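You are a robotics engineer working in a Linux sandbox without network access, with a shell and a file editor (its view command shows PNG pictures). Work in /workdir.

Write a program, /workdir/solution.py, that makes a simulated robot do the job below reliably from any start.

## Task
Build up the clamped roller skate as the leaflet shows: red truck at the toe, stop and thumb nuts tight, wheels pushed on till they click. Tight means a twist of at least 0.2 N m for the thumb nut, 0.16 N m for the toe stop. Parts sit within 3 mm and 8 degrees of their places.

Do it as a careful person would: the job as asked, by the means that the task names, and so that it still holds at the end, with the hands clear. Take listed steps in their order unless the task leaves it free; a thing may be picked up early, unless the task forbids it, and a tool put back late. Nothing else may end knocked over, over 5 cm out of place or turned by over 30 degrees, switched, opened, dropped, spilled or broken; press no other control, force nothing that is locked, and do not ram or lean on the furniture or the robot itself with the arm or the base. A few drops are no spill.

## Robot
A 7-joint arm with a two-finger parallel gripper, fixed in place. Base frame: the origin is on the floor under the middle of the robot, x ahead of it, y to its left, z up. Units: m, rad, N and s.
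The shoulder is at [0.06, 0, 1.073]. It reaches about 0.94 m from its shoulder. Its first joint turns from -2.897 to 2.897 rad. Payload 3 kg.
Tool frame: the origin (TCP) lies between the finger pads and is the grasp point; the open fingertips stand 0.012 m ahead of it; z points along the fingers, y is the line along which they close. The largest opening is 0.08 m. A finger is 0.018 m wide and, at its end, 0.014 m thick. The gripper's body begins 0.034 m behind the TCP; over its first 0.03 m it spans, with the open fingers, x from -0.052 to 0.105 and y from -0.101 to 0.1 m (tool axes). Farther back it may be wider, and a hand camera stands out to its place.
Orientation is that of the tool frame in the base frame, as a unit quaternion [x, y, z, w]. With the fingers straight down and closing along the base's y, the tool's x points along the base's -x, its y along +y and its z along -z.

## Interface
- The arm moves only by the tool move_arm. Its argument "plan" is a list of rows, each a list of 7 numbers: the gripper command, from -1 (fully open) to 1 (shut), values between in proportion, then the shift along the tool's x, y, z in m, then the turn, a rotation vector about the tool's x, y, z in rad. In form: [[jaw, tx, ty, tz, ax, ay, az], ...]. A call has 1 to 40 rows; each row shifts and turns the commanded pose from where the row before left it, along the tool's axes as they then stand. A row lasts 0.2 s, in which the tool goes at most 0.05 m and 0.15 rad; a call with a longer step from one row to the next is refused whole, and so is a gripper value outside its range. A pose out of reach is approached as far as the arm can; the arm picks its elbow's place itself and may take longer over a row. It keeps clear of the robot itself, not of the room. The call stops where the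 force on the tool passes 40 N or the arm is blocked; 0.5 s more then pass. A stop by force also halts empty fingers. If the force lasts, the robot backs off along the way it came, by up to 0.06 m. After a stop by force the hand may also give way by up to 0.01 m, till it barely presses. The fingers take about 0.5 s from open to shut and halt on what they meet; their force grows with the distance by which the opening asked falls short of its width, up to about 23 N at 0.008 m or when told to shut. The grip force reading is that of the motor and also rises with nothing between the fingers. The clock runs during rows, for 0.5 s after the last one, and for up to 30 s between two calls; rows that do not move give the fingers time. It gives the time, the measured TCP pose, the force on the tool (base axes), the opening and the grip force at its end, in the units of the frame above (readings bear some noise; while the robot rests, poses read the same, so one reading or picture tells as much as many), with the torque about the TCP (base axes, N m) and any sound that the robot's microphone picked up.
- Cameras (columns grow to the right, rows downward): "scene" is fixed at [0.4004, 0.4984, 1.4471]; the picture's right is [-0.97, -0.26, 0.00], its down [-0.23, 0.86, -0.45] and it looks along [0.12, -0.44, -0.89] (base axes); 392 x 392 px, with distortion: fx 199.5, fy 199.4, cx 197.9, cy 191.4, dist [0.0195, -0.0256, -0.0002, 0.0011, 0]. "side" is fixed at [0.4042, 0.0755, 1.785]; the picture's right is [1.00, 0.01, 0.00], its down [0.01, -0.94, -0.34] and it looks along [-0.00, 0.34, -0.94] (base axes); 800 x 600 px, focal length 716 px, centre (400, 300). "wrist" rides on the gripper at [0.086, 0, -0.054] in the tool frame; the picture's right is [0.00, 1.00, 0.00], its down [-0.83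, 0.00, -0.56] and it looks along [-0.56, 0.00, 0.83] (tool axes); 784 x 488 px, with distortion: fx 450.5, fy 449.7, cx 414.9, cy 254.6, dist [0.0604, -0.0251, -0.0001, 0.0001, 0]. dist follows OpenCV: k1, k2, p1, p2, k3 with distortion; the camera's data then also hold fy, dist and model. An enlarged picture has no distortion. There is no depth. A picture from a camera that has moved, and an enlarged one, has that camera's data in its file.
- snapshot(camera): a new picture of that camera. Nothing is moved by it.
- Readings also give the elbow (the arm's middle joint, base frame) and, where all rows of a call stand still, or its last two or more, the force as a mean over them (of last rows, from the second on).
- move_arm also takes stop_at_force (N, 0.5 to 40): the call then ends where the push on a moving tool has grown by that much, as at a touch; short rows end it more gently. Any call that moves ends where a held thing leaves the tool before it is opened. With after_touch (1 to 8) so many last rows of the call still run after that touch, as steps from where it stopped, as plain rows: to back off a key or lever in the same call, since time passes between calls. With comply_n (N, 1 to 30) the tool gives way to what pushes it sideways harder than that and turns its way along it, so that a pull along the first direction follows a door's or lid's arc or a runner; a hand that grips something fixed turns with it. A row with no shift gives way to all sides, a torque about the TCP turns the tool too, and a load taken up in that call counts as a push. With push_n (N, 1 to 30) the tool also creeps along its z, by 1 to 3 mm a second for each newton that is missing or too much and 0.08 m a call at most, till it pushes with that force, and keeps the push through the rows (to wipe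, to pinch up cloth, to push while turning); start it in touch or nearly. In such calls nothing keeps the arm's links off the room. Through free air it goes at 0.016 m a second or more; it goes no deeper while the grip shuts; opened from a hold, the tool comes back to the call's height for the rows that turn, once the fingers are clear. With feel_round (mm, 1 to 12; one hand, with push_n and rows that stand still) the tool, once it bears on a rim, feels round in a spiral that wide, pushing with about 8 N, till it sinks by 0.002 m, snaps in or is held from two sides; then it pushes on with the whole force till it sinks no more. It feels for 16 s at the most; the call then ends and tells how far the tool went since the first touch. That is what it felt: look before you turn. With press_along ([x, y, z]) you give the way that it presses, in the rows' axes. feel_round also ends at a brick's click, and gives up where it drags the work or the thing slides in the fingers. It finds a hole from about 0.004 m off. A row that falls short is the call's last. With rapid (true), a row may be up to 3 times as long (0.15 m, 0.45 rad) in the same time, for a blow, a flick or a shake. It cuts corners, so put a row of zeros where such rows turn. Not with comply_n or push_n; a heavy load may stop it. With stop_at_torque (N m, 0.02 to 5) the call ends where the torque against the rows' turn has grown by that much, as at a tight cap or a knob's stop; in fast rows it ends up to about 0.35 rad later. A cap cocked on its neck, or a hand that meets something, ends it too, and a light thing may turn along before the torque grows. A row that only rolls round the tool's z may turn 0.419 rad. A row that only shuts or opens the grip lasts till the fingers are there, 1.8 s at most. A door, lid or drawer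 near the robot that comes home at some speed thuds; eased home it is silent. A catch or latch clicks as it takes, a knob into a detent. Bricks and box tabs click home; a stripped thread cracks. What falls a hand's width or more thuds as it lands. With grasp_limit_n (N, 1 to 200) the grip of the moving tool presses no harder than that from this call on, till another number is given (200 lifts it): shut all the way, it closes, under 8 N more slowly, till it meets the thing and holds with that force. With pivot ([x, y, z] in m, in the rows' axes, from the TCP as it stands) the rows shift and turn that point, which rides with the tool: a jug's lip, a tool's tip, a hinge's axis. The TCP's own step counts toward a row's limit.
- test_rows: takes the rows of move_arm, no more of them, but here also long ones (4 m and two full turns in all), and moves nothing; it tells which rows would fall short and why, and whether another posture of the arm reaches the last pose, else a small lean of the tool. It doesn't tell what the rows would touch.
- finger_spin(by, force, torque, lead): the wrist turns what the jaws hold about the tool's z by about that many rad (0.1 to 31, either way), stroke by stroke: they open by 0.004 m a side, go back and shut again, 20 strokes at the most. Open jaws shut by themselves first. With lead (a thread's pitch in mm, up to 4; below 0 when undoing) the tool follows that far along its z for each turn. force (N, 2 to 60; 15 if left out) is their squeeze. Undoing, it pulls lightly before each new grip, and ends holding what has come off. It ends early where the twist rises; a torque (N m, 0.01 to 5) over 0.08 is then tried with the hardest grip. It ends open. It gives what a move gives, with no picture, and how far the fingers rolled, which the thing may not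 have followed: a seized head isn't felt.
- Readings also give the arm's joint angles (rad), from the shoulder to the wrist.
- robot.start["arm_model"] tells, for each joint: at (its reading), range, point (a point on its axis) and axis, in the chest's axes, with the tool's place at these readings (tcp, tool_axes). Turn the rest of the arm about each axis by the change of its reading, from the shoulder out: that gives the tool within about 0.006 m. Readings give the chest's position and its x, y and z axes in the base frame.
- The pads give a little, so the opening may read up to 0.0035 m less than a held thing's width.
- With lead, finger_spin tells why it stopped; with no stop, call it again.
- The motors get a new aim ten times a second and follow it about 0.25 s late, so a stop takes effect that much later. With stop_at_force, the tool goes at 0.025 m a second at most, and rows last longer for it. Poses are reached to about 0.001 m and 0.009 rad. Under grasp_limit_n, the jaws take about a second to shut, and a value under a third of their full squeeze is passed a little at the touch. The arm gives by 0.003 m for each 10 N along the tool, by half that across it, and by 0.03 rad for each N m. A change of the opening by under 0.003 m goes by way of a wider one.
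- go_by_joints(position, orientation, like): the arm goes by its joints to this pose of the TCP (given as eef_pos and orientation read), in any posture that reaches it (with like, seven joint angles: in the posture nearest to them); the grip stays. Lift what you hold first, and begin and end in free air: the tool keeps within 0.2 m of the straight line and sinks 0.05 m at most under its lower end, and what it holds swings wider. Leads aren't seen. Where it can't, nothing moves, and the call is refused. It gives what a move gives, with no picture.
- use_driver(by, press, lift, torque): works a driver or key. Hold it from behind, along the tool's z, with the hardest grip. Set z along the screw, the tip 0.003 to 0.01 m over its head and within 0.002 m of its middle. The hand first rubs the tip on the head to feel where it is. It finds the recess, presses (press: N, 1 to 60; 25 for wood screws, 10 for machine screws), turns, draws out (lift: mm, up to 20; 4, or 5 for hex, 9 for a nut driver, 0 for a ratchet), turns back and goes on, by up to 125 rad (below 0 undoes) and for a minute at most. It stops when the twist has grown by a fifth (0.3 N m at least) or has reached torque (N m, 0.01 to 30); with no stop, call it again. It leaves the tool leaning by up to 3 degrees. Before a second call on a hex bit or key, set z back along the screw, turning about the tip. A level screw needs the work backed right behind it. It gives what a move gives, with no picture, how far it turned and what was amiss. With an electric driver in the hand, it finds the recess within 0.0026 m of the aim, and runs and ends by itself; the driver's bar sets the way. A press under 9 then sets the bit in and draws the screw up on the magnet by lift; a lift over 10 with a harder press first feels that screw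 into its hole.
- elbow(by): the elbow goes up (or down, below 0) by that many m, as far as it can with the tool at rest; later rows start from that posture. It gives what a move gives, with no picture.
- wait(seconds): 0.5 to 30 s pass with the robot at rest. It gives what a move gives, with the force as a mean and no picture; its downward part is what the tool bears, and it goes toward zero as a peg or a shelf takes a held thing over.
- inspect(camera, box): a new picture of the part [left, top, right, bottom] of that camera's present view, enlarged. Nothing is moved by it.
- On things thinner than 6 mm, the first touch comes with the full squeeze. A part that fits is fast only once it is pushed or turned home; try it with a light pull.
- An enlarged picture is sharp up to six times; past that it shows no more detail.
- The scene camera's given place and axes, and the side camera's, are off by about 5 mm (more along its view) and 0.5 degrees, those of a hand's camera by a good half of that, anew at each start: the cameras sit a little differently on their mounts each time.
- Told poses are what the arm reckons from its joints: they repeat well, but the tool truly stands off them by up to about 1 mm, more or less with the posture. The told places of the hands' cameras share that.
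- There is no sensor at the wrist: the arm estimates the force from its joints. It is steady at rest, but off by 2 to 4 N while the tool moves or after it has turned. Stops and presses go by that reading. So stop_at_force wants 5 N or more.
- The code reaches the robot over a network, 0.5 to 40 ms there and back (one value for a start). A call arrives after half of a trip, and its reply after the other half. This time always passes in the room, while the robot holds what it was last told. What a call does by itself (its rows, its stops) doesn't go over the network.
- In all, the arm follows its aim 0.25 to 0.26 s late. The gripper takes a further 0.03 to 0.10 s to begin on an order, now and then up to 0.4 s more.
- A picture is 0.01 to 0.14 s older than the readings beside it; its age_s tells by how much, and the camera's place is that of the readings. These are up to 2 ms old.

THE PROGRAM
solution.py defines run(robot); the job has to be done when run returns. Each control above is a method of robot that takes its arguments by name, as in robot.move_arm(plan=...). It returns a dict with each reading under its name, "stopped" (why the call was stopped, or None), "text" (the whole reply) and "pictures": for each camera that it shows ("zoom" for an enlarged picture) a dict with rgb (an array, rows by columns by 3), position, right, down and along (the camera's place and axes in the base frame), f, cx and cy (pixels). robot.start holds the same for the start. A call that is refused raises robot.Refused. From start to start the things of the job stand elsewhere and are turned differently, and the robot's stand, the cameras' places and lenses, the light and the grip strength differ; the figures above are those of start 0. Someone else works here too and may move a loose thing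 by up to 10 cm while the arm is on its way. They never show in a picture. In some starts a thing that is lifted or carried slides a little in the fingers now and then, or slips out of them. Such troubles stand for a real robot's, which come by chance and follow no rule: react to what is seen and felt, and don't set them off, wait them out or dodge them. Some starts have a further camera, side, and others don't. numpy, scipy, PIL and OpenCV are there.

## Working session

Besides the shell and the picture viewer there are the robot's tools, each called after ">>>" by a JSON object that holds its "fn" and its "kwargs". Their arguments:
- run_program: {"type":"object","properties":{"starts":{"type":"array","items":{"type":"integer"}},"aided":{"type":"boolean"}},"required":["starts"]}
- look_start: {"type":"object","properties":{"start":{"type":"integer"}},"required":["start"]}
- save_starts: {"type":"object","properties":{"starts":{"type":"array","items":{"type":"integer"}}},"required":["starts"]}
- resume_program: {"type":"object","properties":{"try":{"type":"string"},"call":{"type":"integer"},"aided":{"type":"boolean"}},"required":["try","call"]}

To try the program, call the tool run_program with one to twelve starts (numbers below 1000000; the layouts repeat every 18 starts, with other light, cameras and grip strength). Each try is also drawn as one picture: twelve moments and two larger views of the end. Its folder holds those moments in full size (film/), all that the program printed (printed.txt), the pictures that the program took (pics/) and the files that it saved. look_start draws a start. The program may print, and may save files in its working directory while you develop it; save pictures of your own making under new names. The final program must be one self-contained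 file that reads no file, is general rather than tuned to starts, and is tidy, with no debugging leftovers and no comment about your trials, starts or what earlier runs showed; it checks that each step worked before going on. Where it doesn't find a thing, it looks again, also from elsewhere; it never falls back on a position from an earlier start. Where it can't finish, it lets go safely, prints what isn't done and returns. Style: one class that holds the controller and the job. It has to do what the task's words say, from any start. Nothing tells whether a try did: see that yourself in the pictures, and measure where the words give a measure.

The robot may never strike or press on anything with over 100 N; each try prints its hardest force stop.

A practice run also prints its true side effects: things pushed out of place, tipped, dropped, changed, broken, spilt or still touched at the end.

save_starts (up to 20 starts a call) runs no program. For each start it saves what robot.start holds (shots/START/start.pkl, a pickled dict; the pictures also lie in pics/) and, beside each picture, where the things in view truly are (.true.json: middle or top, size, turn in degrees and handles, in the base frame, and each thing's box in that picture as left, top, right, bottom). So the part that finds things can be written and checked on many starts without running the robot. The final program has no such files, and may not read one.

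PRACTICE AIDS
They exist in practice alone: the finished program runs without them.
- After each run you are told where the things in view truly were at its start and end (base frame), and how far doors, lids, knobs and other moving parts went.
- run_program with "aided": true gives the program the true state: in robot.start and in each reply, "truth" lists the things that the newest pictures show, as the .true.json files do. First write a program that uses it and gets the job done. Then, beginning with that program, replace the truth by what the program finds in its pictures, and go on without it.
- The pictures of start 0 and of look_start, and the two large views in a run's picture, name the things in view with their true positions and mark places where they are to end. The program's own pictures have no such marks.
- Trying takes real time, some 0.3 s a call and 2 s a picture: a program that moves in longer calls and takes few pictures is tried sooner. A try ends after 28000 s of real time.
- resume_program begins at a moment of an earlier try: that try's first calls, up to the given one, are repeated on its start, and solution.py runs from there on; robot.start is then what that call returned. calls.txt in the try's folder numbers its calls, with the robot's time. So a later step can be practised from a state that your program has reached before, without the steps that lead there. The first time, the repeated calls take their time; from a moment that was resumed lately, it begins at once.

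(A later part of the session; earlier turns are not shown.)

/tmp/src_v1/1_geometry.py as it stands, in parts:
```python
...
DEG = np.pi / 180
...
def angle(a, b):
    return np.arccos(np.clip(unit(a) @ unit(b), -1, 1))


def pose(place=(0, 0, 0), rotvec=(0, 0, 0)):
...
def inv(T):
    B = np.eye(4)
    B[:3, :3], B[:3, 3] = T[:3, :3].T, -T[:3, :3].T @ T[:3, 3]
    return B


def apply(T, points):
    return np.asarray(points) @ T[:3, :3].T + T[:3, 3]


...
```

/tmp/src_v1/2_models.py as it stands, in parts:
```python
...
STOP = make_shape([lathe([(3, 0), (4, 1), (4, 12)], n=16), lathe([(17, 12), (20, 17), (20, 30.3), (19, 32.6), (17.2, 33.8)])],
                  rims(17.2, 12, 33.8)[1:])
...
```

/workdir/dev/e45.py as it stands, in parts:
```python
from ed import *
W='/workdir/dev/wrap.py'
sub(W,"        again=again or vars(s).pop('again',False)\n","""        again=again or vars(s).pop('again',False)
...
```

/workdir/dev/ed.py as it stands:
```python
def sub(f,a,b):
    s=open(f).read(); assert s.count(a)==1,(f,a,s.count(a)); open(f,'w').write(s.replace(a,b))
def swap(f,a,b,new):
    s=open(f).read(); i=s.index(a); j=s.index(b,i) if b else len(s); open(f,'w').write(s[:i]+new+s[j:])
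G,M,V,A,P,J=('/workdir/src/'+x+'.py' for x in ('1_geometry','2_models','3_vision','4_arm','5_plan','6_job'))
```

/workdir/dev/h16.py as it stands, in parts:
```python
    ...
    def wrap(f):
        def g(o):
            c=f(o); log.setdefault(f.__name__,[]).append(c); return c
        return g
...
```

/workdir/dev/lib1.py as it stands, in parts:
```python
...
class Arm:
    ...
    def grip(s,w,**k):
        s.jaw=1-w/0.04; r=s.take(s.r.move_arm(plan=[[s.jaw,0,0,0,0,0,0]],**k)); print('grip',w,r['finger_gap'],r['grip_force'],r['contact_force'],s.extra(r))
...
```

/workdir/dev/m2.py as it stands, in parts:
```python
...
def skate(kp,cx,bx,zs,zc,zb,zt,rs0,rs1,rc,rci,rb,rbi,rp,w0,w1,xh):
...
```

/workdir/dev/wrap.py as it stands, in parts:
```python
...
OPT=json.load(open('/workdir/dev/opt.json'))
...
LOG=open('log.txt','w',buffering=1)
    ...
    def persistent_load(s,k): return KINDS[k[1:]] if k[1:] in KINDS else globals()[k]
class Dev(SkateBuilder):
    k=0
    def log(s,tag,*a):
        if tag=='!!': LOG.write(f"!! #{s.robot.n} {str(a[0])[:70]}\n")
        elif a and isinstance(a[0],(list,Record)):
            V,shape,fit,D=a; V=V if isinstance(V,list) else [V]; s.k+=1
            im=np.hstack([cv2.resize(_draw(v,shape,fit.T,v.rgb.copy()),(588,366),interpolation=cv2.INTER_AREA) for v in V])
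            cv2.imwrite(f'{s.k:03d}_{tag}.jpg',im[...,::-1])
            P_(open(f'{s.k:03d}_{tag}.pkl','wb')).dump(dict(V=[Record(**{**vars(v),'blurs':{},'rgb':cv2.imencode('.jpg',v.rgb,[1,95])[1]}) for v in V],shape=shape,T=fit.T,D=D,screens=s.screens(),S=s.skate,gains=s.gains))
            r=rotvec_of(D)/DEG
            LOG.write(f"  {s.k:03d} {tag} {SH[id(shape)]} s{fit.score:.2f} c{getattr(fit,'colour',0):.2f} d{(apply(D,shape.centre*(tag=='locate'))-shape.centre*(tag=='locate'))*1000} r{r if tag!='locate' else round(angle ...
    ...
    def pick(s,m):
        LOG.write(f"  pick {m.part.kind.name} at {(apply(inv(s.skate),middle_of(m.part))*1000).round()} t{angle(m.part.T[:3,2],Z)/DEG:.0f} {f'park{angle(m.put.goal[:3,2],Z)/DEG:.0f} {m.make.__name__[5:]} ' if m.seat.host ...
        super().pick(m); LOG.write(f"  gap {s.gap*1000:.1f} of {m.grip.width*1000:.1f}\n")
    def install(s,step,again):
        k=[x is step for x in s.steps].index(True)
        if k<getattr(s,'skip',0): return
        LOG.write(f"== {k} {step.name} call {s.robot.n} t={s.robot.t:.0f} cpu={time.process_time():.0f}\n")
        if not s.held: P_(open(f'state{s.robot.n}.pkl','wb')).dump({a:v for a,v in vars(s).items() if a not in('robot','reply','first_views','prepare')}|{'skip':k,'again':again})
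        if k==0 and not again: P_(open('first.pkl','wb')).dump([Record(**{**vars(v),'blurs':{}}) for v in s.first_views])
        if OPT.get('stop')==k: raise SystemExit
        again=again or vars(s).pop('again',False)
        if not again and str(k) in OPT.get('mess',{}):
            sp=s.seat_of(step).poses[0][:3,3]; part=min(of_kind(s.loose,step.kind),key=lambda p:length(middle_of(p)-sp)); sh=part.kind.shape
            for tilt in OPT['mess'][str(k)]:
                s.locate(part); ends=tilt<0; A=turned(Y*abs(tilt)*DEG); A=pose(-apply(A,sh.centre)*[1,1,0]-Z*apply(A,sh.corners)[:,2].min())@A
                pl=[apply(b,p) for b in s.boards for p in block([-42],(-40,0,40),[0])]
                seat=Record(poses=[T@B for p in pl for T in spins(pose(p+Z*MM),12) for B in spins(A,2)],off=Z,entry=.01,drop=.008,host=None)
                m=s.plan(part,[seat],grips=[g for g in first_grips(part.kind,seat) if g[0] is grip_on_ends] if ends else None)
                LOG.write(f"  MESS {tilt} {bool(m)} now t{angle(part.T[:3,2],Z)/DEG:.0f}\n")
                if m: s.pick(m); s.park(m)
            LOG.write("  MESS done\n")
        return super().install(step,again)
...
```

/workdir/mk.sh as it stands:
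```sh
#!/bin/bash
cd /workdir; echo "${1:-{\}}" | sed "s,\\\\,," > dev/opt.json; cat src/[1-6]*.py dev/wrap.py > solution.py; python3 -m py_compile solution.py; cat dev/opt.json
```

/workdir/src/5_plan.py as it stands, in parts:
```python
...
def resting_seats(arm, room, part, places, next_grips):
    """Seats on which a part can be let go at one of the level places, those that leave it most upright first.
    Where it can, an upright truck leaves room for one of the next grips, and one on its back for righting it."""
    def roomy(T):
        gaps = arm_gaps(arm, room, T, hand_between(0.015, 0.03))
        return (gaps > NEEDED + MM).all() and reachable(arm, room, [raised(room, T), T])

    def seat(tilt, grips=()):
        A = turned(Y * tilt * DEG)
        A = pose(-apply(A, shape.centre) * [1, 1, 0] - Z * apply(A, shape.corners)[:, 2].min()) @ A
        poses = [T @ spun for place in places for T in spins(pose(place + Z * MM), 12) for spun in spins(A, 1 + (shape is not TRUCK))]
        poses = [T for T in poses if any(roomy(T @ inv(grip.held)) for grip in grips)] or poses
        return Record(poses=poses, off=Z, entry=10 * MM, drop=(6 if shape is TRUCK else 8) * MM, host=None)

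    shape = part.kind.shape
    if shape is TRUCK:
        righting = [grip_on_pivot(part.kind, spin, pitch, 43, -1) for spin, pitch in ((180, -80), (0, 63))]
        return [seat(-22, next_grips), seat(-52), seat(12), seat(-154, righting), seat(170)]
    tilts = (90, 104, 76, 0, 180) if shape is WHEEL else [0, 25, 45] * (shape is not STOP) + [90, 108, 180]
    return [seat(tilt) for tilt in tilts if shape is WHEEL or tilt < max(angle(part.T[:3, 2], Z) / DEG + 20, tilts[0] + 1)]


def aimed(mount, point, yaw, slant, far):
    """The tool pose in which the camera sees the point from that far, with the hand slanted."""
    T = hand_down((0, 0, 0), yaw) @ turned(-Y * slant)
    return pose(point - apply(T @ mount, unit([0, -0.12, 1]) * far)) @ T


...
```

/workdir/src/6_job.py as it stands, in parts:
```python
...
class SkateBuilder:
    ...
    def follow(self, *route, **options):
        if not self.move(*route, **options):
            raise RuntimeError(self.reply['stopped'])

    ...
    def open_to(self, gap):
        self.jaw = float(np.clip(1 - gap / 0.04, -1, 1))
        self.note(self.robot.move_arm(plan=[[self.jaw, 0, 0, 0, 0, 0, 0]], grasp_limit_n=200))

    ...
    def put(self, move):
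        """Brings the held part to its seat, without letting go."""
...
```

```bash
cd /workdir; cp dev/clean_v1.py solution.py; for d in runs/031_*; do echo "## $d"; awk '/^== (3|7|8|11|12|13|14) /{on=1} /^== (0|1|2|4|5|6|9|10|15|16) /{on=0} on&&/^==|MESS|pick|^!!|thud|missed|short|blocked|left the/{print substr($0,1,100)}' $d/log.txt | sed -E 's/ (call|t=|cpu=)[ 0-9]+//g; s/pick (yellow cushion|blue cushion|thumb nut|wheel) at//; s/\[[^]]*\]$//' | grep -v "MESS done" | sed -E 's/  MESS (-?[0-9]+) True now t[0-9]+/M\1/' | tr -s ' ' | tr '\n' ';' | sed 's/== /\n/g'; echo; done
```

```text
## runs/031_start9000

3 blue cushion at the toet=353;M90; [ 150. -147. -119.] t35 park90 across c2.4 lean 4/52 ;M-90; [ -42. 245. -111.] t90 park90 on_ends c1.6 lean 1/0 ; [ -42. 165. -110.] t90 park45 across c2.0 lean 17/29 ; [-162. 8. -124.] t0 c2.8 lean 29/29 ;
7 yellow cushion at the toet=870;M90; [-180. -47. -124.] t1 park90 across c5.0 lean 53/36 [97, -54, 12, -2, 7, 0;M150; [ -40. 167. -112.] t99 park150 across c2.1 lean 11/41 [179, 109, -3, 5, 7,; [ -39. 168. -116.] t180 park90 across c4.9 lean 54/37 [57, 127, -8, 3, 7, ; [ -33. -233. -112.] t100 park25 across c5.4 lean 25/56 [272, -81, 1, -8, 5,; [ -24. -198. -117.] t0 c0.8 lean 2/2 ;
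8 yellow cushion at the heelt=1145;M90; [ 170. 239. -119.] t38 park90 across c1.6 lean 21/31 ;M-100; [ -40. 165. -112.] t100 park100 on_ends c2.3 lean 10/10 [90, 252, 1, 5, 7,; [ -43. 165. -112.] t99 park25 across c2.7 lean 22/52 [332, -77, 0, -4, 7, ; [ -37. -237. -116.] t1 c0.7 lean 1/0 ;
11 thumb nut at the toet=1453;M90; [ -93. -280. -117.] t90 park90 across c0.6 lean 3/0 ;M150; [ -41. 247. -109.] t91 park150 across c1.7 lean 28/31 ; [ -34. -240. -115.] t180 park90 across c3.1 lean 54/36 ; [ -40. 246. -110.] t91 c4.3 lean 30/64 ;
12 thumb nut at the heelt=2009;M90; [ -92. 341. -123.] t0 park90 across c4.1 lean 50/39 ; short 17.8;!! #884 the way to the thumb nut is blocked;
12 thumb nut at the heelt=2034; [ -92. 341. -123.] t1 c0.1 lean 1/0 ;
13 wheel on the red truckt=2294;M90; [-121. 165. -94.] t90 park90 across c0.4 lean 2/0 ; [ -92. -135. -94.] t90 c0.6 lean 0/2 ;
14 wheel on the red truckt=2408;M20; [ -33. -232. -94.] t91 park20 across c2.4 lean 27/50 ; [ -17. -159. -107.] t0 c2.5 lean 41/49 ;
## runs/031_start9003

3 blue cushion at the toet=431;M90; [ -12. -59. -116.] t0 park90 across c6.1 lean 54/37 ;M-90; [ -49. -237. -110.] t90 park90 on_ends c1.9 lean 10/0 ; [ -49. -238. -111.] t90 park90 across c1.0 lean 10/9 ; [ -46. 147. -110.] t90 c3.9 lean 23/68 ;
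7 yellow cushion at the toet=827;M90; [-192. -32. -124.] t0 park90 across c5.0 lean 54/36 [159, -54, 12, -2, 7, ;M150; [ -30. 178. -117.] t179 park150 across c1.1 lean 1/28 [319, -178, -6, 0, 7; [ -41. 186. -115.] t179 park90 across c4.1 lean 33/57 [298, -147, -8, -2, ; [ -53. -237. -112.] t100 park45 across c3.3 lean 9/51 [210, -96, 5, -8, 7, ; [ -38. -157. -116.] t0 c0.9 lean 0/0 ; missed 0.0;!! #486 the grip missed the yellow cushion;
7 yellow cushion at the toet=1078; [ -58. -217. -116.] t0 c0.8 lean 0/0 ;
8 yellow cushion at the heelt=1158;M90; [ 101. -251. -116.] t1 park90 across c3.7 lean 55/36 [17, -54, 11, -2, 7, 0;M-100; [ -49. -233. -111.] t100 park100 on_ends c2.1 lean 10/10 [90, 12, 0, 4, 7, ; [ -48. 194. -112.] t100 park45 across c2.1 lean 12/43 [203, -88, -1, -4, 7; [ -50. -247. -116.] t0 c0.9 lean 1/1 ;
11 thumb nut at the toet=1461;M90; [ -13. 265. -114.] t0 park90 across c3.3 lean 37/53 ;M150; [ -47. -198. -109.] t90 park150 across c2.2 lean 27/33 ; [ -44. -233. -114.] t180 park90 across c4.1 lean 54/36 ; [ -45. -198. -110.] t90 c5.1 lean 7/89 ; blocked 2.2 3.0;
12 thumb nut at the heelt=1852;M90; [-105. -316. -122.] t1 park90 across c3.8 lean 51/38 ;M-90; [ -48. 190. -108.] t90 park90 on_ends c1.9 lean 1/0 ; [ -46. 188. -109.] t90 c3.0 lean 28/62 ;
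13 wheel on the red truckt=2193;M90; [-125. 147. -94.] t90 park90 across c0.4 lean 1/0 ; [-41. 147. -93.] t90 c0.3 lean 7/1 ;
14 wheel on the red truckt=2307;M20; [-125. -154. -94.] t90 park20 across c1.9 lean 30/41 ; [ -44. 153. -107.] t0 c2.5 lean 44/46 ;
## runs/031_start9007

3 blue cushion at the toet=348;M90; [ 178. -19. -124.] t0 park90 across c5.4 lean 53/37 [303, -53, 11, -4, 7, -1;M-90; [ -37. 223. -110.] t90 park90 on_ends c1.8 lean 15/0 ; [ -27. 178. -111.] t90 park45 across c1.8 lean 6/44 ; [ -31. 227. -117.] t0 c0.7 lean 0/0 ;
7 yellow cushion at the toet=819;M90; [ -38. -87. -124.] t0 park90 across c5.9 lean 29/61 ;M150; [ -37. 262. -111.] t100 park150 across c2.2 lean 16/36 [215, -114, -4, -6,; [ -31. 226. -117.] t177 park90 across c4.5 lean 51/37 [192, 127, -8, 3, 6,; [-160. 102. -124.] t1 c0.7 lean 1/0 ;
8 yellow cushion at the heelt=1039;M90; [ -41. -227. -112.] t99 park90 across c1.1 lean 7/12 ;M-100; [ -30. 181. -112.] t100 park100 on_ends c3.2 lean 22/10 [-90, 294, 0, 6, 8; [ -37. 219. -112.] t99 park45 across c2.1 lean 28/27 ; [ -25. 173. -116.] t0 c0.8 lean 0/0 ;
11 thumb nut at the toet=1348;M90; [ -48. -270. -114.] t1 park90 across c3.2 lean 54/35 ;M150; [ -37. 222. -109.] t90 park150 across c2.3 lean 19/44 ; [ -32. 225. -114.] t180 park90 across c6.1 lean 53/37 ; [ -36. -271. -111.] t91 c4.0 lean 21/71 ;
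12 thumb nut at the heelt=1726;M90; [ -82. 309. -119.] t32 park90 across c1.7 lean 15/42 ;M-90; [ -39. 259. -109.] t90 park90 on_ends c1.6 lean 1/0 ; [ -29. 180. -109.] t90 c3.1 lean 34/56 ; blocked 2.8 3.0;
13 wheel on the red truckt=2056;M90; [-109. 170. -94.] t90 park90 across c0.4 lean 6/0 ; [-29. 179. -94.] t90 c0.3 lean 1/2 ;
14 wheel on the red truckt=2171;M20; [-120. -194. -94.] t90 park20 across c1.9 lean 31/40 ; [ -30. 188. -107.] t0 c2.5 lean 38/52 ;
## runs/031_start9012

3 blue cushion at the toet=349;M90; [ 117. 126. -116.] t0 park90 across c8.0 lean 35/55 ;M-90; [ -50. -229. -110.] t90 park90 on_ends c2.6 lean 0/0 ; [ -63. 173. -111.] t90 park90 across c0.9 lean 8/0 ; [ -60. 215. -112.] t90 c4.9 lean 15/78 ;
7 yellow cushion at the toet=742;M90; [ -47. 65. -116.] t0 park90 across c6.5 lean 55/35 [26, -55, 13, -2, 7, -;!! #389 the yellow cushion has slid in the fingers;
7 yellow cushion at the toet=798; [ 50. 103. -124.] t0 c1.1 lean 7/7 ;
8 yellow cushion at the heelt=890;M90; [ -64. 173. -117.] t0 park90 across c5.7 lean 32/58 ;M-100; [ -60. 256. -112.] t100 park100 on_ends c2.4 lean 10/10 [-90, 259, 0, 4, 7; [ -64. 173. -112.] t100 park90 on_ends c2.1 lean 10/0 [90, 118, 0, 5, 7, 0; [ -63. 216. -112.] t100 park25 across c4.3 lean 20/57 [268, -82, 4, -7, 7,; [ -49. -233. -116.] t0 c0.9 lean 0/0 ;
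11 thumb nut at the toet=1259;M90; [ -60. -267. -114.] t1 park90 across c3.0 lean 54/35 ;M150; [ -60. 173. -110.] t90 park150 across c2.4 lean 15/47 ; [ -56. 216. -114.] t180 park90 across c4.3 lean 33/57 [-21, -147, -10, -2, 7, 0; [ -59. 254. -109.] t90 c3.1 lean 39/52 ;
12 thumb nut at the heelt=1712;M90; [ -36. 290. -115.] t0 park90 across c3.2 lean 55/35 ;M-90; [ -46. -229. -109.] t90 park90 on_ends c1.6 lean 3/0 ; [ -64. 173. -109.] t90 park45 across c2.1 lean 8/43 ; [ -61. 262. -115.] t0 c0.4 lean 1/1 ;
13 wheel on the red truckt=2086;M90; [-143. 172. -95.] t90 park90 across c0.5 lean 17/0 ; [-61. 174. -94.] t90 c0.3 lean 3/2 ;
14 wheel on the red truckt=2201;M20; [-132. -150. -93.] t90 park20 across c1.8 lean 30/40 ; [ -63. 180. -108.] t0 c2.7 lean 38/52 ;
```

```bash
cd /workdir; awk '/^== 6 /{on=1} /^== 7 /{on=0} on' runs/031_start9000/log.txt | cut -c1-130; grep -l "pick wheel.*park" runs/0[12]*/log.txt; echo; awk '/^== 7 /{on=1} /^== 8 /{on=0} on' runs/031_start9012/log.txt | cut -c1-130 | head -16
```

```text
== 6 silver truck at the heel call 318 t=671 cpu=66
  042 locate TRUCK s0.56 c0.78 d[-0.3 -0.2 -0.3] r0
  pick silver truck at [ 106.  110. -114.] t30 c1.8 lean 7/35 [90, 4, 5, -27, 35, 8, 0]
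  043 pregrasp TRUCK s0.52 c0.00 d[-0.5 -0.8  0.1] r[0. 0. 0.]
  gap 14.5 of 15.6
  044 inhand TRUCK s0.49 c0.00 d[-3.6  1.  10. ] r[-1.1 18.6  0.2]
  045 host SKATE s0.52 c0.00 d[ 0.1 -0.2  0.4] r[-0.  -0.1 -0. ]
  046 inhand TRUCK s0.53 c0.00 d[ 7.7  0.5 -7.5] r[  0.8 -19.2  -0.3]
  047 host SKATE s0.52 c0.00 d[-0.3  0.   0.5] r[-0.1 -0.1 -0.1]
  048 inhand TRUCK s0.56 c0.00 d[-0.2 -0.2  0.2] r[ 0.  -0.   0.3]
  049 host SKATE s0.51 c0.00 d[ 0.2 -0.3  0.4] r[-0.1 -0.1 -0. ]
  entered -0.1 0.0
    #352 move_arm row 4: F grew 
  gave 2.2
  050 check TRUCK s0.20 c0.83 d[-0.1 -0.4  5.7] r[-1.3 -1.8 -0.2]
!! #361 the silver truck is not in its place
== 6 silver truck at the heel call 361 t=770 cpu=90
  051 check TRUCK s0.39 c0.88 d[-0.4  0.3  1.5] r[-11.9  -7.3  -0.9]
  survey 10+7 in 15 calls; low: 
  pick silver truck at [-61.  -1.  33.] t14 c0.5 lean 16/2 [90, -2, 6, 19, -2, 7, 0]
  052 pregrasp TRUCK s0.58 c0.00 d[-0.9  0.1  0.3] r[0. 0. 0.]
  gap 15.2 of 15.9
  053 inhand TRUCK s0.56 c0.00 d[ 1.2 -0.9  0.6] r[ 1.2 -1.3  0.3]
  054 host SKATE s0.61 c0.00 d[-0.1 -0.4  0.3] r[-0.2 -0.2 -0. ]
    #400 move_arm row 6: F grew 
  entered 18.4 0.0
  055 inhand TRUCK s0.51 c0.00 d[-1.6  0.   2.7] r[-0.3  3.8 -0.5]
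  056 host SKATE s0.61 c0.00 d[ 0.  -0.1  0.4] r[-0.2 -0.2 -0. ]
  057 inhand TRUCK s0.62 c0.00 d[0.  0.3 0.1] r[0.1 0.5 0.1]
  058 host SKATE s0.60 c0.00 d[ 0.  -0.3  0.4] r[-0.2 -0.2 -0. ]
  entered 1.1 0.0
    #415 move_arm row 3: F grew 
  gave 0.3
  059 check TRUCK s0.37 c0.89 d[ 0.4 -0.7  2.1] r[-2.   2.4  0.6]

== 7 yellow cushion at the toe call 371 t=742 cpu=77
  047 locate CONE s0.78 c0.94 d[ 0.3 -0.1 -0.2] r0
  MESS 90 True now t0
  pick yellow cushion at [ -47.   65. -116.] t0 park90 across c6.5 lean 55/35 [26, -55, 13, -2, 7, -6]
  048 pregrasp CONE s0.83 c0.00 d[ 0.9 -1.  -0.2] r[0. 0. 0.]
  gap 20.6 of 24.0
  049 inhand CONE s0.59 c0.00 d[0.6 0.4 0.6] r[ 3.1  6.4 -0.5]
!! #389 the yellow cushion has slid in the fingers
  050 inhand CONE s0.75 c0.00 d[-0.4 -0.  -0.3] r[-1.4  1.2  0.1]
  entered 8.4 7.8
== 7 yellow cushion at the toe call 399 t=798 cpu=82
  051 check CONE s0.17 c0.00 d[-0.3  0.   0.2] r[ 1.4  0.7 -0.1]
  survey 10+7 in 15 calls; low: 
  052 locate CONE s0.91 c0.94 d[-0.5  0.  -0.2] r1
  pick yellow cushion at [  50.  103. -124.] t0 c1.1 lean 7/7 [158, 7, 8, 0, 7, 0]
  053 pregrasp CONE s0.91 c0.00 d[ 1.1  0.1 -0.2] r[0. 0. 0.]
```

```bash
cd /workdir/dev; cat > e46.py <<'P'
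from ed import *
swap(P,"    tilts = (90, 104, 76","\n\ndef aimed",'''    tilts = [0, 25, 45] * (shape is not STOP) + [90, 108, 180]
    return [seat(tilt) for tilt in tilts if tilt == tilts[0] or tilt < angle(part.T[:3, 2], Z) / DEG + 20]
''')
P
python3 e46.py; cd ..; sed -n '/^def resting_seats/,/^def aimed/p' src/5_plan.py; ./mk.sh; nohup nice python3 dev/drop.py "range(300,600)" > /tmp/d2.txt 2>&1 &
```

```text
def resting_seats(arm, room, part, places, next_grips):
    """Seats on which a part can be let go at one of the level places, those that leave it most upright first.
    Where it can, an upright truck leaves room for one of the next grips, and one on its back for righting it."""
    def roomy(T):
        gaps = arm_gaps(arm, room, T, hand_between(0.015, 0.03))
        return (gaps > NEEDED + MM).all() and reachable(arm, room, [raised(room, T), T])

    def seat(tilt, grips=()):
        A = turned(Y * tilt * DEG)
        A = pose(-apply(A, shape.centre) * [1, 1, 0] - Z * apply(A, shape.corners)[:, 2].min()) @ A
        poses = [T @ spun for place in places for T in spins(pose(place + Z * MM), 12) for spun in spins(A, 1 + (shape is not TRUCK))]
        poses = [T for T in poses if any(roomy(T @ inv(grip.held)) for grip in grips)] or poses
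        return Record(poses=poses, off=Z, entry=10 * MM, drop=(6 if shape is TRUCK else 8) * MM, host=None)

    shape = part.kind.shape
    if shape is TRUCK:
        righting = [grip_on_pivot(part.kind, spin, pitch, 43, -1) for spin, pitch in ((180, -80), (0, 63))]
        return [seat(-22, next_grips), seat(-52), seat(12), seat(-154, righting), seat(170)]
    tilts = [0, 25, 45] * (shape is not STOP) + [90, 108, 180]
    return [seat(tilt) for tilt in tilts if tilt == tilts[0] or tilt < angle(part.T[:3, 2], Z) / DEG + 20]


def aimed(mount, point, yaw, slant, far):
{}
```

>>> {"fn": "run_program", "kwargs": {"starts": [9001,9002,9004,9005,9006,9008,9009,9017]}}

```text
start 9001: the program ran to its end; ended at 1945 s after 787 calls; force stops 0; side effects: none; picture: runs/032_start9001/film.png
truly, at the start (base frame, m): cushion washer middle [0.638, 0.172, 0.76], turned -90.0 degrees; blue barrel cushion middle [0.624, 0.103, 0.746], turned 29.0 degrees; silver skate truck middle [0.707, 0.152, 0.758], turned -178.0 degrees; yellow cone cushion middle [0.746, 0.223, 0.754], turned -148.0 degrees; cushion washer middle [0.638, 0.227, 0.76], turned -90.0 degrees; cushion washer middle [0.638, -0.128, 0.76], turned -90.0 degrees; blue barrel cushion middle [0.556, -0.307, 0.746], turned -82.0 degrees; red skate truck middle [0.728, -0.075, 0.754], turned -109.0 degrees; yellow cone cushion middle [0.496, 0.093, 0.751], turned -70.0 degrees; cushion washer middle [0.638, -0.183, 0.76], turned -90.0 degrees; thumb nut middle [0.594, 0.351, 0.748], turned 147.0 degrees; skate wheel middle [0.492, 0.267, 0.776], turned 0.0 degrees; skate wheel middle [0.492, 0.187, 0.776], turned 0.0 degrees; thumb nut middle [0.573, -0.238, 0.756], turned -90.0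 degrees; skate wheel middle [0.492, -0.143, 0.776], turned 0.0 degrees; skate wheel middle [0.492, -0.223, 0.776], turned 0.0 degrees
truly, at the end (base frame, m): cushion washer middle [0.566, 0.021, 0.882], turned -80.0 degrees; blue barrel cushion middle [0.66, 0.022, 0.89], turned -8.0 degrees; silver skate truck middle [0.55, 0.022, 0.9], turned 89.0 degrees; yellow cone cushion middle [0.567, 0.022, 0.909], turned 147.0 degrees; cushion washer middle [0.566, 0.022, 0.918], turned -92.0 degrees; cushion washer middle [0.66, 0.022, 0.882], turned -81.0 degrees; blue barrel cushion middle [0.566, 0.021, 0.89], turned -86.0 degrees; red skate truck middle [0.677, 0.022, 0.9], turned -92.0 degrees; yellow cone cushion middle [0.659, 0.022, 0.909], turned -133.0 degrees; cushion washer middle [0.659, 0.022, 0.918], turned -122.0 degrees; thumb nut middle [0.566, 0.022, 0.928], turned 120.0 degrees; skate wheel middle [0.54, 0.077, 0.914], turned -1.0 degrees; skate wheel middle [0.689, 0.077, 0.914], turned -2.0 degrees; thumb nut middle [0.66, 0.022, 0.928], turned -113.0 degrees; skate wheel middle [0.686, -0.033, 0.914], turned -3.0 degrees; skate wheel middle [0.538, -0.034, 0.914], turned 179.0 degrees
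blue cushion at the toe: stopped in row 12: the held thing left the tool; the commanded pose is now the measured one
yellow cushion at the heel: stopped in row 12: the held thing left the tool; the commanded pose is now the measured one
thumb nut at the heel: the thumb nut is no longer where it was
thumb nut at the heel: the way to the thumb nut is blocked
The skate is built up.

start 9002: the program ran to its end; ended at 1644 s after 675 calls; force stops 0; side effects: none; picture: runs/032_start9002/film.png
truly, at the start (base frame, m): cushion washer middle [0.212, 0.713, 0.76], turned -36.0 degrees; blue barrel cushion middle [0.32, 0.651, 0.754], turned -150.0 degrees; silver skate truck middle [0.321, 0.747, 0.754], turned 19.0 degrees; yellow cone cushion middle [0.145, 0.481, 0.746], turned -113.0 degrees; cushion washer middle [0.168, 0.745, 0.76], turned -36.0 degrees; cushion washer middle [0.453, 0.46, 0.76], turned -50.0 degrees; blue barrel cushion middle [0.364, 0.46, 0.746], turned -74.0 degrees; red skate truck middle [0.531, 0.57, 0.758], turned 4.0 degrees; yellow cone cushion middle [0.555, 0.295, 0.746], turned -150.0 degrees; cushion washer middle [0.489, 0.418, 0.76], turned -50.0 degrees; thumb nut middle [0.151, 0.687, 0.756], turned 38.0 degrees; skate wheel middle [0.05, 0.649, 0.776], turned 54.0 degrees; skate wheel middle [0.115, 0.603, 0.776], turned 54.0 degrees; thumb nut middle [0.508, 0.304, 0.753], turned 33.0 degrees; skate wheel middle [0.351, 0.355, 0.776], turned 40.0 degrees; skate wheel middle [0.402, 0.293, 0.776], turned 40.0 degrees
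truly, at the end (base frame, m): cushion washer middle [0.279, 0.522, 0.882], turned -33.0 degrees; blue barrel cushion middle [0.345, 0.588, 0.89], turned -152.0 degrees; silver skate truck middle [0.267, 0.51, 0.9], turned 136.0 degrees; yellow cone cushion middle [0.344, 0.588, 0.909], turned -46.0 degrees; cushion washer middle [0.279, 0.522, 0.918], turned -3.0 degrees; cushion washer middle [0.345, 0.589, 0.882], turned -52.0 degrees; blue barrel cushion middle [0.279, 0.522, 0.89], turned -89.0 degrees; red skate truck middle [0.357, 0.6, 0.9], turned -46.0 degrees; cushion washer middle [0.344, 0.588, 0.918], turned -110.0 degrees; thumb nut middle [0.345, 0.588, 0.928], turned 21.0 degrees; skate wheel middle [0.22, 0.541, 0.914], turned -135.0 degrees; skate wheel middle [0.326, 0.647, 0.914], turned 44.0 degrees; thumb nut middle [0.279, 0.522, 0.928], turned 16.0 degrees; skate wheel middle [0.403, 0.568, 0.914], turned 44.0 degrees; skate wheel middle [0.299, 0.464, 0.914], turned -134.0 degrees; toe stop middle [0.398, 0.641, 0.894], turned -140.0 degrees
thumb nut at the heel: the way to the thumb nut is blocked
The skate is built up.

start 9004: the program ran to its end; ended at 1605 s after 665 calls; force stops 0; side effects: none; picture: runs/032_start9004/film.png
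truly, at the start (base frame, m): cushion washer middle [0.192, 0.571, 0.76], turned -4.0 degrees; blue barrel cushion middle [0.116, 0.616, 0.754], turned -16.0 degrees; silver skate truck middle [0.185, 0.721, 0.758], turned 122.0 degrees; yellow cone cushion middle [0.289, 0.654, 0.746], turned -75.0 degrees; cushion washer middle [0.138, 0.575, 0.76], turned -4.0 degrees; cushion washer middle [0.54, 0.564, 0.76], turned 7.0 degrees; blue barrel cushion middle [0.65, 0.512, 0.754], turned 79.0 degrees; red skate truck middle [0.585, 0.646, 0.771], turned 7.0 degrees; yellow cone cushion middle [0.316, 0.566, 0.754], turned 44.0 degrees; cushion washer middle [0.594, 0.571, 0.76], turned 7.0 degrees; thumb nut middle [0.109, 0.51, 0.756], turned -26.0 degrees; skate wheel middle [0.086, 0.433, 0.776], turned 86.0 degrees; skate wheel middle [0.166, 0.427, 0.776], turned 86.0 degrees; thumb nut middle [0.702, 0.465, 0.751], turned -64.0 degrees; skate wheel middle [0.573, 0.421, 0.776], turned 97.0 degrees; skate wheel middle [0.652, 0.431, 0.776], turned 97.0 degrees
truly, at the end (base frame, m): cushion washer middle [0.379, 0.516, 0.882], turned -5.0 degrees; blue barrel cushion middle [0.378, 0.61, 0.89], turned -12.0 degrees; silver skate truck middle [0.378, 0.5, 0.9], turned 179.0 degrees; yellow cone cushion middle [0.379, 0.516, 0.909], turned -18.0 degrees; cushion washer middle [0.379, 0.516, 0.918], turned -12.0 degrees; cushion washer middle [0.378, 0.61, 0.882], turned 13.0 degrees; blue barrel cushion middle [0.379, 0.516, 0.89], turned 85.0 degrees; red skate truck middle [0.378, 0.627, 0.9], turned -1.0 degrees; yellow cone cushion middle [0.378, 0.609, 0.909], turned 80.0 degrees; cushion washer middle [0.378, 0.609, 0.918], turned -7.0 degrees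; thumb nut middle [0.378, 0.61, 0.928], turned -51.0 degrees; skate wheel middle [0.323, 0.489, 0.914], turned -91.0 degrees; skate wheel middle [0.323, 0.639, 0.914], turned 89.0 degrees; thumb nut middle [0.378, 0.516, 0.928], turned -76.0 degrees; skate wheel middle [0.434, 0.636, 0.914], turned -91.0 degrees; skate wheel middle [0.433, 0.488, 0.914], turned -91.0 degrees
The skate is built up.

start 9005: the program ran to its end; ended at 1958 s after 715 calls; force stops 0; side effects: none; picture: runs/032_start9005/film.png
truly, at the start (base frame, m): cushion washer middle [0.391, 0.531, 0.76], turned -41.0 degrees; blue barrel cushion middle [0.169, 0.421, 0.746], turned -64.0 degrees; silver skate truck middle [0.515, 0.529, 0.757], turned -157.0 degrees; yellow cone cushion middle [0.334, 0.282, 0.746], turned -160.0 degrees; cushion washer middle [0.349, 0.567, 0.76], turned -41.0 degrees; cushion washer middle [0.606, 0.297, 0.76], turned -44.0 degrees; blue barrel cushion middle [0.632, 0.35, 0.754], turned -34.0 degrees; red skate truck middle [0.698, 0.314, 0.771], turned -44.0 degrees; yellow cone cushion middle [0.658, 0.383, 0.754], turned 97.0 degrees; cushion washer middle [0.646, 0.259, 0.76], turned -44.0 degrees; thumb nut middle [0.291, 0.555, 0.756], turned 126.0 degrees; skate wheel middle [0.223, 0.482, 0.776], turned 49.0 degrees; skate wheel middle [0.284, 0.43, 0.776], turned 49.0 degrees; thumb nut middle [0.641, 0.086, 0.748], turned -78.0 degrees; skate wheel middle [0.516, 0.181, 0.776], turned 46.0 degrees; skate wheel middle [0.574, 0.126, 0.776], turned 46.0 degrees
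truly, at the end (base frame, m): cushion washer middle [0.455, 0.345, 0.882], turned -43.0 degrees; blue barrel cushion middle [0.456, 0.345, 0.89], turned -58.0 degrees; silver skate truck middle [0.444, 0.334, 0.9], turned 134.0 degrees; yellow cone cushion middle [0.456, 0.345, 0.909], turned 131.0 degrees; cushion washer middle [0.456, 0.345, 0.918], turned -28.0 degrees; cushion washer middle [0.522, 0.412, 0.882], turned -44.0 degrees; blue barrel cushion middle [0.522, 0.412, 0.89], turned -27.0 degrees; red skate truck middle [0.533, 0.424, 0.9], turned -46.0 degrees; yellow cone cushion middle [0.521, 0.411, 0.909], turned 39.0 degrees; cushion washer middle [0.521, 0.411, 0.918], turned -105.0 degrees; thumb nut middle [0.522, 0.412, 0.928], turned 115.0 degrees; skate wheel middle [0.397, 0.366, 0.914], turned 45.0 degrees; skate wheel middle [0.503, 0.471, 0.914], turned 44.0 degrees; thumb nut middle [0.455, 0.345, 0.928], turned -102.0 degrees; skate wheel middle [0.58, 0.391, 0.914], turned 44.0 degrees; skate wheel middle [0.475, 0.286, 0.914], turned -135.0 degrees
yellow cushion at the heel: the yellow cushion is no longer where it was
The skate is built up.

start 9006: the program ran to its end; ended at 1590 s after 688 calls; force stops 0; side effects: none; picture: runs/032_start9006/film.png
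truly, at the start (base frame, m): cushion washer middle [0.64, 0.042, 0.76], turned -75.0 degrees; blue barrel cushion middle [0.743, 0.187, 0.754], turned -38.0 degrees; silver skate truck middle [0.699, 0.116, 0.771], turned -75.0 degrees; yellow cone cushion middle [0.526, -0.026, 0.751], turned -75.0 degrees; cushion washer middle [0.625, 0.095, 0.76], turned -75.0 degrees; cushion washer middle [0.673, -0.279, 0.76], turned -95.0 degrees; blue barrel cushion middle [0.576, -0.502, 0.746], turned 15.0 degrees; red skate truck middle [0.744, -0.341, 0.771], turned -95.0 degrees; yellow cone cushion middle [0.79, -0.168, 0.746], turned 92.0 degrees; cushion washer middle [0.668, -0.334, 0.76], turned -95.0 degrees; thumb nut middle [0.576, 0.138, 0.756], turned -110.0 degrees; skate wheel middle [0.474, 0.095, 0.776], turned 15.0 degrees; skate wheel middle [0.495, 0.018, 0.776], turned 15.0 degrees; thumb nut middle [0.686, -0.515, 0.748], turned 130.0 degrees; skate wheel middle [0.526, -0.281, 0.776], turned -5.0 degrees; skate wheel middle [0.519, -0.36, 0.776], turned -5.0 degrees
truly, at the end (base frame, m): cushion washer middle [0.566, -0.128, 0.882], turned -55.0 degrees; blue barrel cushion middle [0.66, -0.127, 0.89], turned -63.0 degrees; silver skate truck middle [0.55, -0.128, 0.9], turned 90.0 degrees; yellow cone cushion middle [0.567, -0.128, 0.909], turned -39.0 degrees; cushion washer middle [0.567, -0.128, 0.918], turned -77.0 degrees; cushion washer middle [0.66, -0.128, 0.882], turned -99.0 degrees; blue barrel cushion middle [0.566, -0.128, 0.89], turned -4.0 degrees; red skate truck middle [0.677, -0.127, 0.9], turned -91.0 degrees; yellow cone cushion middle [0.659, -0.127, 0.909], turned 84.0 degrees; cushion washer middle [0.66, -0.127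, 0.918], turned -120.0 degrees; thumb nut middle [0.66, -0.128, 0.928], turned -120.0 degrees; skate wheel middle [0.539, -0.073, 0.914], turned 0.0 degrees; skate wheel middle [0.688, -0.072, 0.914], turned 179.0 degrees; thumb nut middle [0.566, -0.128, 0.928], turned 106.0 degrees; skate wheel middle [0.687, -0.183, 0.914], turned -1.0 degrees; skate wheel middle [0.539, -0.184, 0.914], turned -180.0 degrees
toe stop: the way to the toe stop is blocked
The skate is built up.

start 9008: the program ran to its end; ended at 1717 s after 690 calls; force stops 0; side effects: none; picture: runs/032_start9008/film.png
truly, at the start (base frame, m): cushion washer middle [0.216, 0.594, 0.76], turned -52.0 degrees; blue barrel cushion middle [-0.006, 0.607, 0.751], turned -144.0 degrees; silver skate truck middle [0.296, 0.695, 0.762], turned 14.0 degrees; yellow cone cushion middle [0.39, 0.434, 0.746], turned 8.0 degrees; cushion washer middle [0.182, 0.637, 0.76], turned -52.0 degrees; cushion washer middle [0.436, 0.396, 0.76], turned -45.0 degrees; blue barrel cushion middle [0.511, 0.496, 0.754], turned -62.0 degrees; red skate truck middle [0.528, 0.411, 0.771], turned -45.0 degrees; yellow cone cushion middle [0.629, 0.453, 0.746], turned 92.0 degrees; cushion washer middle [0.474, 0.357, 0.76], turned -45.0 degrees; thumb nut middle [0.091, 0.655, 0.756], turned 60.0 degrees; skate wheel middle [0.042, 0.579, 0.776], turned 38.0 degrees; skate wheel middle [0.091, 0.516, 0.776], turned 38.0 degrees; thumb nut middle [0.585, 0.242, 0.748], turned 118.0 degrees; skate wheel middle [0.343, 0.282, 0.776], turned 45.0 degrees; skate wheel middle [0.399, 0.225, 0.776], turned 45.0 degrees
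truly, at the end (base frame, m): cushion washer middle [0.345, 0.518, 0.882], turned -54.0 degrees; blue barrel cushion middle [0.279, 0.451, 0.89], turned -155.0 degrees; silver skate truck middle [0.267, 0.439, 0.9], turned 134.0 degrees; yellow cone cushion middle [0.344, 0.518, 0.909], turned 75.0 degrees; cushion washer middle [0.344, 0.517, 0.918], turned -12.0 degrees; cushion washer middle [0.278, 0.451, 0.882], turned -44.0 degrees; blue barrel cushion middle [0.345, 0.518, 0.89], turned -77.0 degrees; red skate truck middle [0.356, 0.529, 0.9], turned -47.0 degrees; yellow cone cushion middle [0.279, 0.451, 0.909], turned 31.0 degrees; cushion washer middle [0.279, 0.451, 0.918], turned 4.0 degrees; thumb nut middle [0.345, 0.518, 0.928], turned 38.0 degrees; skate wheel middle [0.22, 0.471, 0.914], turned 44.0 degrees; skate wheel middle [0.326, 0.577, 0.914], turned 43.0 degrees; thumb nut middle [0.279, 0.451, 0.928], turned 94.0 degrees; skate wheel middle [0.402, 0.496, 0.914], turned 43.0 degrees; skate wheel middle [0.298, 0.392, 0.914], turned -136.0 degrees
red truck at the toe: the red truck is not in its place
The skate is built up.

start 9009: the program ran to its end; ended at 1693 s after 709 calls; force stops 0; side effects: none; picture: runs/032_start9009/film.png
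truly, at the start (base frame, m): cushion washer middle [0.506, 0.396, 0.76], turned -45.0 degrees; blue barrel cushion middle [0.312, 0.459, 0.746], turned 92.0 degrees; silver skate truck middle [0.683, 0.471, 0.754], turned 123.0 degrees; yellow cone cushion middle [0.446, 0.363, 0.754], turned -89.0 degrees; cushion washer middle [0.467, 0.435, 0.76], turned -45.0 degrees; cushion washer middle [0.694, 0.175, 0.76], turned -49.0 degrees; blue barrel cushion middle [0.559, 0.328, 0.754], turned 161.0 degrees; red skate truck middle [0.714, 0.248, 0.757], turned -81.0 degrees; yellow cone cushion middle [0.818, 0.109, 0.754], turned -164.0 degrees; cushion washer middle [0.73, 0.133, 0.76], turned -49.0 degrees; thumb nut middle [0.351, 0.428, 0.756], turned -169.0 degrees; skate wheel middle [0.336, 0.36, 0.776], turned 45.0 degrees; skate wheel middle [0.392, 0.303, 0.776], turned 45.0 degrees; thumb nut middle [0.831, 0.001, 0.748], turned -81.0 degrees; skate wheel middle [0.594, 0.067, 0.776], turned 41.0 degrees; skate wheel middle [0.647, 0.007, 0.776], turned 41.0 degrees
truly, at the end (base frame, m): cushion washer middle [0.561, 0.239, 0.882], turned -49.0 degrees; blue barrel cushion middle [0.561, 0.239, 0.89], turned 95.0 degrees; silver skate truck middle [0.55, 0.227, 0.9], turned 134.0 degrees; yellow cone cushion middle [0.627, 0.305, 0.909], turned -83.0 degrees; cushion washer middle [0.562, 0.239, 0.918], turned -68.0 degrees; cushion washer middle [0.628, 0.305, 0.882], turned -40.0 degrees; blue barrel cushion middle [0.628, 0.306, 0.89], turned 149.0 degrees; red skate truck middle [0.64, 0.317, 0.9], turned -46.0 degrees; yellow cone cushion middle [0.562, 0.239, 0.909], turned -172.0 degrees; cushion washer middle [0.627, 0.305, 0.918],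 turned -67.0 degrees; thumb nut middle [0.628, 0.305, 0.928], turned 175.0 degrees; skate wheel middle [0.504, 0.259, 0.914], turned -136.0 degrees; skate wheel middle [0.609, 0.365, 0.914], turned 44.0 degrees; thumb nut middle [0.561, 0.239, 0.928], turned -104.0 degrees; skate wheel middle [0.686, 0.285, 0.914], turned -135.0 degrees; skate wheel middle [0.58, 0.18, 0.914], turned 43.0 degrees
silver truck at the heel: the silver truck is not in its place
The skate is built up.

start 9017: the program ran to its end; ended at 1615 s after 693 calls; force stops 0; side effects: none; picture: runs/032_start9017/film.png
truly, at the start (base frame, m): cushion washer middle [0.24, 0.465, 0.76], turned -3.0 degrees; blue barrel cushion middle [0.448, 0.464, 0.752], turned -117.0 degrees; silver skate truck middle [0.259, 0.538, 0.762], turned 176.0 degrees; yellow cone cushion middle [0.321, 0.389, 0.754], turned -112.0 degrees; cushion washer middle [0.185, 0.467, 0.76], turned -3.0 degrees; cushion washer middle [0.528, 0.488, 0.76], turned 0.0 degrees; blue barrel cushion middle [0.312, 0.297, 0.746], turned -75.0 degrees; red skate truck middle [0.447, 0.618, 0.754], turned -140.0 degrees; yellow cone cushion middle [0.422, 0.293, 0.746], turned -122.0 degrees; cushion washer middle [0.583, 0.488, 0.76], turned 0.0 degrees; thumb nut middle [0.049, 0.323, 0.748], turned -172.0 degrees; skate wheel middle [0.137, 0.323, 0.776], turned 87.0 degrees; skate wheel middle [0.217, 0.319, 0.776], turned 87.0 degrees; thumb nut middle [0.678, 0.392, 0.751], turned -80.0 degrees; skate wheel middle [0.543, 0.342, 0.776], turned 90.0 degrees; skate wheel middle [0.623, 0.342, 0.776], turned 90.0 degrees
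truly, at the end (base frame, m): cushion washer middle [0.378, 0.51, 0.882], turned -11.0 degrees; blue barrel cushion middle [0.378, 0.51, 0.89], turned -73.0 degrees; silver skate truck middle [0.379, 0.4, 0.9], turned 179.0 degrees; yellow cone cushion middle [0.378, 0.509, 0.909], turned -74.0 degrees; cushion washer middle [0.378, 0.51, 0.918], turned -77.0 degrees; cushion washer middle [0.378, 0.416, 0.882], turned 7.0 degrees; blue barrel cushion middle [0.378, 0.416, 0.89], turned -45.0 degrees; red skate truck middle [0.378, 0.526, 0.9], turned -2.0 degrees; yellow cone cushion middle [0.378, 0.417, 0.909], turned -118.0 degrees; cushion washer middle [0.378, 0.417, 0.918], turned 1.0 degrees; thumb nut middle [0.378, 0.416, 0.928], turned 175.0 degrees; skate wheel middle [0.323, 0.39, 0.914], turned -91.0 degrees; skate wheel middle [0.323, 0.539, 0.914], turned -92.0 degrees; thumb nut middle [0.378, 0.51, 0.928], turned -95.0 degrees; skate wheel middle [0.433, 0.536, 0.914], turned 88.0 degrees; skate wheel middle [0.434, 0.388, 0.914], turned -91.0 degrees
blue cushion at the toe: the held thing left the tool; the commanded pose is now the measured one
The skate is built up.
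```

```bash
cd /workdir; cp dev/clean_v1.py solution.py; grep -c ^ok /tmp/d2.txt; grep -v ^ok /tmp/d2.txt; for s in 9001 9002 9006; do echo "# $s"; grep -B5 -A7 "short" runs/032_start$s/log.txt | cut -c1-120 | grep -v -E "survey|check"; done; for s in 9008 9009; do echo "# $s"; grep -B11 -A3 "not in its" runs/032_start$s/log.txt | cut -c1-120; done
```

```text
268
FAIL 315 L9 s10 washer t0 [53, 54, -120] NONE 151s
FAIL 317 L11 s3 blue cushion t90 [-44, -53, -110] NONE 72s
FAIL 335 L11 s2 washer t0 [-9, -49, -120] NONE 70s
FAIL 339 L15 s0 toe stop t180 [-3, -388, -113] NONE 4s
FAIL 372 L12 s10 washer t0 [7, 50, -120] NONE 50s
FAIL 447 L15 s8 yellow cushion t180 [184, -85, -124] NONE 4s
FAIL 481 L13 s9 washer t0 [61, 49, -120] NONE 54s
FAIL 495 L9 s0 toe stop t96 [94, -412, -109] NONE 3s
FAIL 569 L11 s5 red truck t-154 [115, -51, -106] NONE 21s
# 9001
  072 locate NUT s0.61 c0.75 d[ 0.8 -0.3  0.3] r3
  pick thumb nut at [  52.  352. -122.] t2 c0.3 lean 0/2 [83, 2, 2, 0, 5, 0]
  073 pregrasp NUT s0.57 c0.00 d[-0.9 -0.1 -0. ] r[0. 0. 0.]
    #568 move_arm row 13: F grew 
  short 9.8
!! #568 the way to the thumb nut is blocked
== 12 thumb nut at the heel call 570 t=1300 cpu=120
  075 locate NUT s0.61 c0.76 d[0.5 0.7 0.3] r2
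  pick thumb nut at [  52.  352. -122.] t2 c0.3 lean 2/1 [233, -1, 2, 0, 5, 0]
  076 pregrasp NUT s0.52 c0.00 d[-0.8 -0.3  0.1] r[0. 0. 0.]
# 9002
== 12 thumb nut at the heel call 457 t=1077 cpu=86
  061 locate NUT s0.66 c0.94 d[-1.5 -1.2 -0.9] r1
  pick thumb nut at [ -38. -316. -117.] t90 c2.9 lean 31/60 [280, -60, 3, -2, 7, 0]
  062 pregrasp NUT s0.48 c0.00 d[-0.3  0.8  0. ] r[0. 0. 0.]
    #466 move_arm row 12: F grew 
  short 9.4
!! #466 the way to the thumb nut is blocked
== 12 thumb nut at the heel call 468 t=1108 cpu=88
  064 locate NUT s0.70 c0.93 d[ 0.4  1.7 -1.1] r1
  pick thumb nut at [ -39. -316. -117.] t90 c2.8 lean 46/44 [277, 44, 0, 2, 7, 0]
  065 pregrasp NUT s0.71 c0.00 d[ 1.2 -0.5  0.1] r[0. 0. 0.]
# 9006
== 0 toe stop call 31 t=40 cpu=29
  001 locate STOP s0.57 c0.86 d[-0.5 -0.1 -2.2] r2
  pick toe stop at [  82. -328. -110.] t96 c2.9 lean 33/63 [221, -63, 0, 0, 7, 0]
  002 pregrasp STOP s0.54 c0.00 d[-1.2  1.5 -0.5] r[0. 0. 0.]
    #40 move_arm row 14: F grew 
  short 8.1
!! #40 the way to the toe stop is blocked
== 0 toe stop call 42 t=81 cpu=30
  004 locate STOP s0.72 c0.86 d[-0.5  0.1 -1.2] r0
  pick toe stop at [  82. -328. -109.] t96 c2.8 lean 47/49 [293, 49, 0, 0, 7, 0]
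  005 pregrasp STOP s0.77 c0.00 d[ 0.6 -0.5 -0.4] r[0. 0. 0.]
# 9008
== 5 red truck at the toe call 209 t=472 cpu=46
  026 locate TRUCK s0.49 c0.81 d[-0.3 -0.3  0.8] r1
  pick red truck at [ 100. -205. -100.] t0 c0.8 lean 9/9 [-90, 0, 7, -20, -9, 7, 0]
  027 pregrasp TRUCK s0.48 c0.00 d[ 0.3 -0.3 -0.1] r[0. 0. 0.]
  gap 15.8 of 15.9
  028 inhand TRUCK s0.46 c0.00 d[-0.3 -1.2  1.2] r[-0.   0.4  0.4]
  029 host SKATE s0.50 c0.00 d[ 0.2 -0.4  0.5] r[-0. -0. -0.]
  entered 0.3 0.0
    #235 move_arm row 4: F grew 
  gave 1.0
  030 check TRUCK s0.38 c0.77 d[ 1.3 -2.1 -2.6] r[-4.2  3.7 -0.4]
!! #244 the red truck is not in its place
== 5 red truck at the toe call 244 t=536 cpu=59
  031 check TRUCK s0.43 c0.78 d[ 0.8 -0.2  1.4] r[-0.2  4.8  0.1]
  survey 11+6 in 15 calls; low: 
# 9009
  030 check TRUCK s0.38 c0.78 d[ 0.4 -0.2  1.1] r[0.1 3.7 0.1]
== 6 silver truck at the heel call 261 t=600 cpu=94
  031 locate TRUCK s0.55 c0.87 d[-1.5 -1.3 -1.2] r1
  pick silver truck at [ 204.   79. -116.] t21 c2.2 lean 23/44 [90, 0, 5, -26, 44, 7, 0]
  032 pregrasp TRUCK s0.55 c0.00 d[ 0.2 -0.1  0.1] r[0. 0. 0.]
  gap 14.8 of 15.7
  033 inhand TRUCK s0.52 c0.00 d[-0.3  0.5 -0.5] r[-1.2 -0.2 -0.5]
  034 host SKATE s0.55 c0.00 d[ 0.  -0.4  0.7] r[-0.1 -0.  -0. ]
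  entered 1.3 0.0
  gave 3.2
  035 check TRUCK s0.50 c0.92 d[ 0.2 -0.9  3.9] r[-12.   -7.9  -4.7]
!! #296 the silver truck is not in its place
== 6 silver truck at the heel call 296 t=666 cpu=103
  036 check TRUCK s0.53 c0.92 d[ 0.2 -0.9  3.8] r[-12.   -8.   -4.6]
  survey 10+7 in 15 calls; low: wash[25, 205, -109]0.56
```

```bash
cd /workdir/dev; cat > e47.py <<'P'
from ed import *
W='/workdir/dev/wrap.py'
sub(W,'''of {m.grip.width*1000:.1f}\\n")
''','''of {m.grip.width*1000:.1f}\\n")
        r=vars(s).setdefault('rng',np.random.default_rng(int(s.skate[0,3]*1e7)))
        if r.random()<OPT.get('drops',0) and s.nd<1:
            s.nd+=1
            if r.random()<.4 and len(m.route)==2: s.way_back=[s.tool]; s.follow(pose(Z*r.uniform(.05,.09))@m.T); how='low'
            else: s.follow(pose((m.put.route[0]-s.tool)[:3,3]*[1,1,0]*r.uniform(0,.6))@s.tool); how='high'
            at=sk_(s,apply(s.tool@m.grip.held,m.part.kind.shape.centre)); s.open_to(s.gap+.004); s.held=None
            LOG.write(f"  DROP {how} {m.part.kind.name} from {at}\\n"); raise RuntimeError('test drop')
''')
sub(W,"class Dev(SkateBuilder):\n    k=0\n","def sk_(s,p): return (apply(inv(s.skate),p)*1000).round().astype(int).tolist()\nclass Dev(SkateBuilder):\n    k=0; nd=0\n")
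sub(W,"        if OPT.get('stop')==k","        if not again: s.nd=0\n        if OPT.get('stop')==k")
P
python3 e47.py; cd ..; ./mk.sh '{"drops":0.33}'
```

```text
{"drops":0.33}
```

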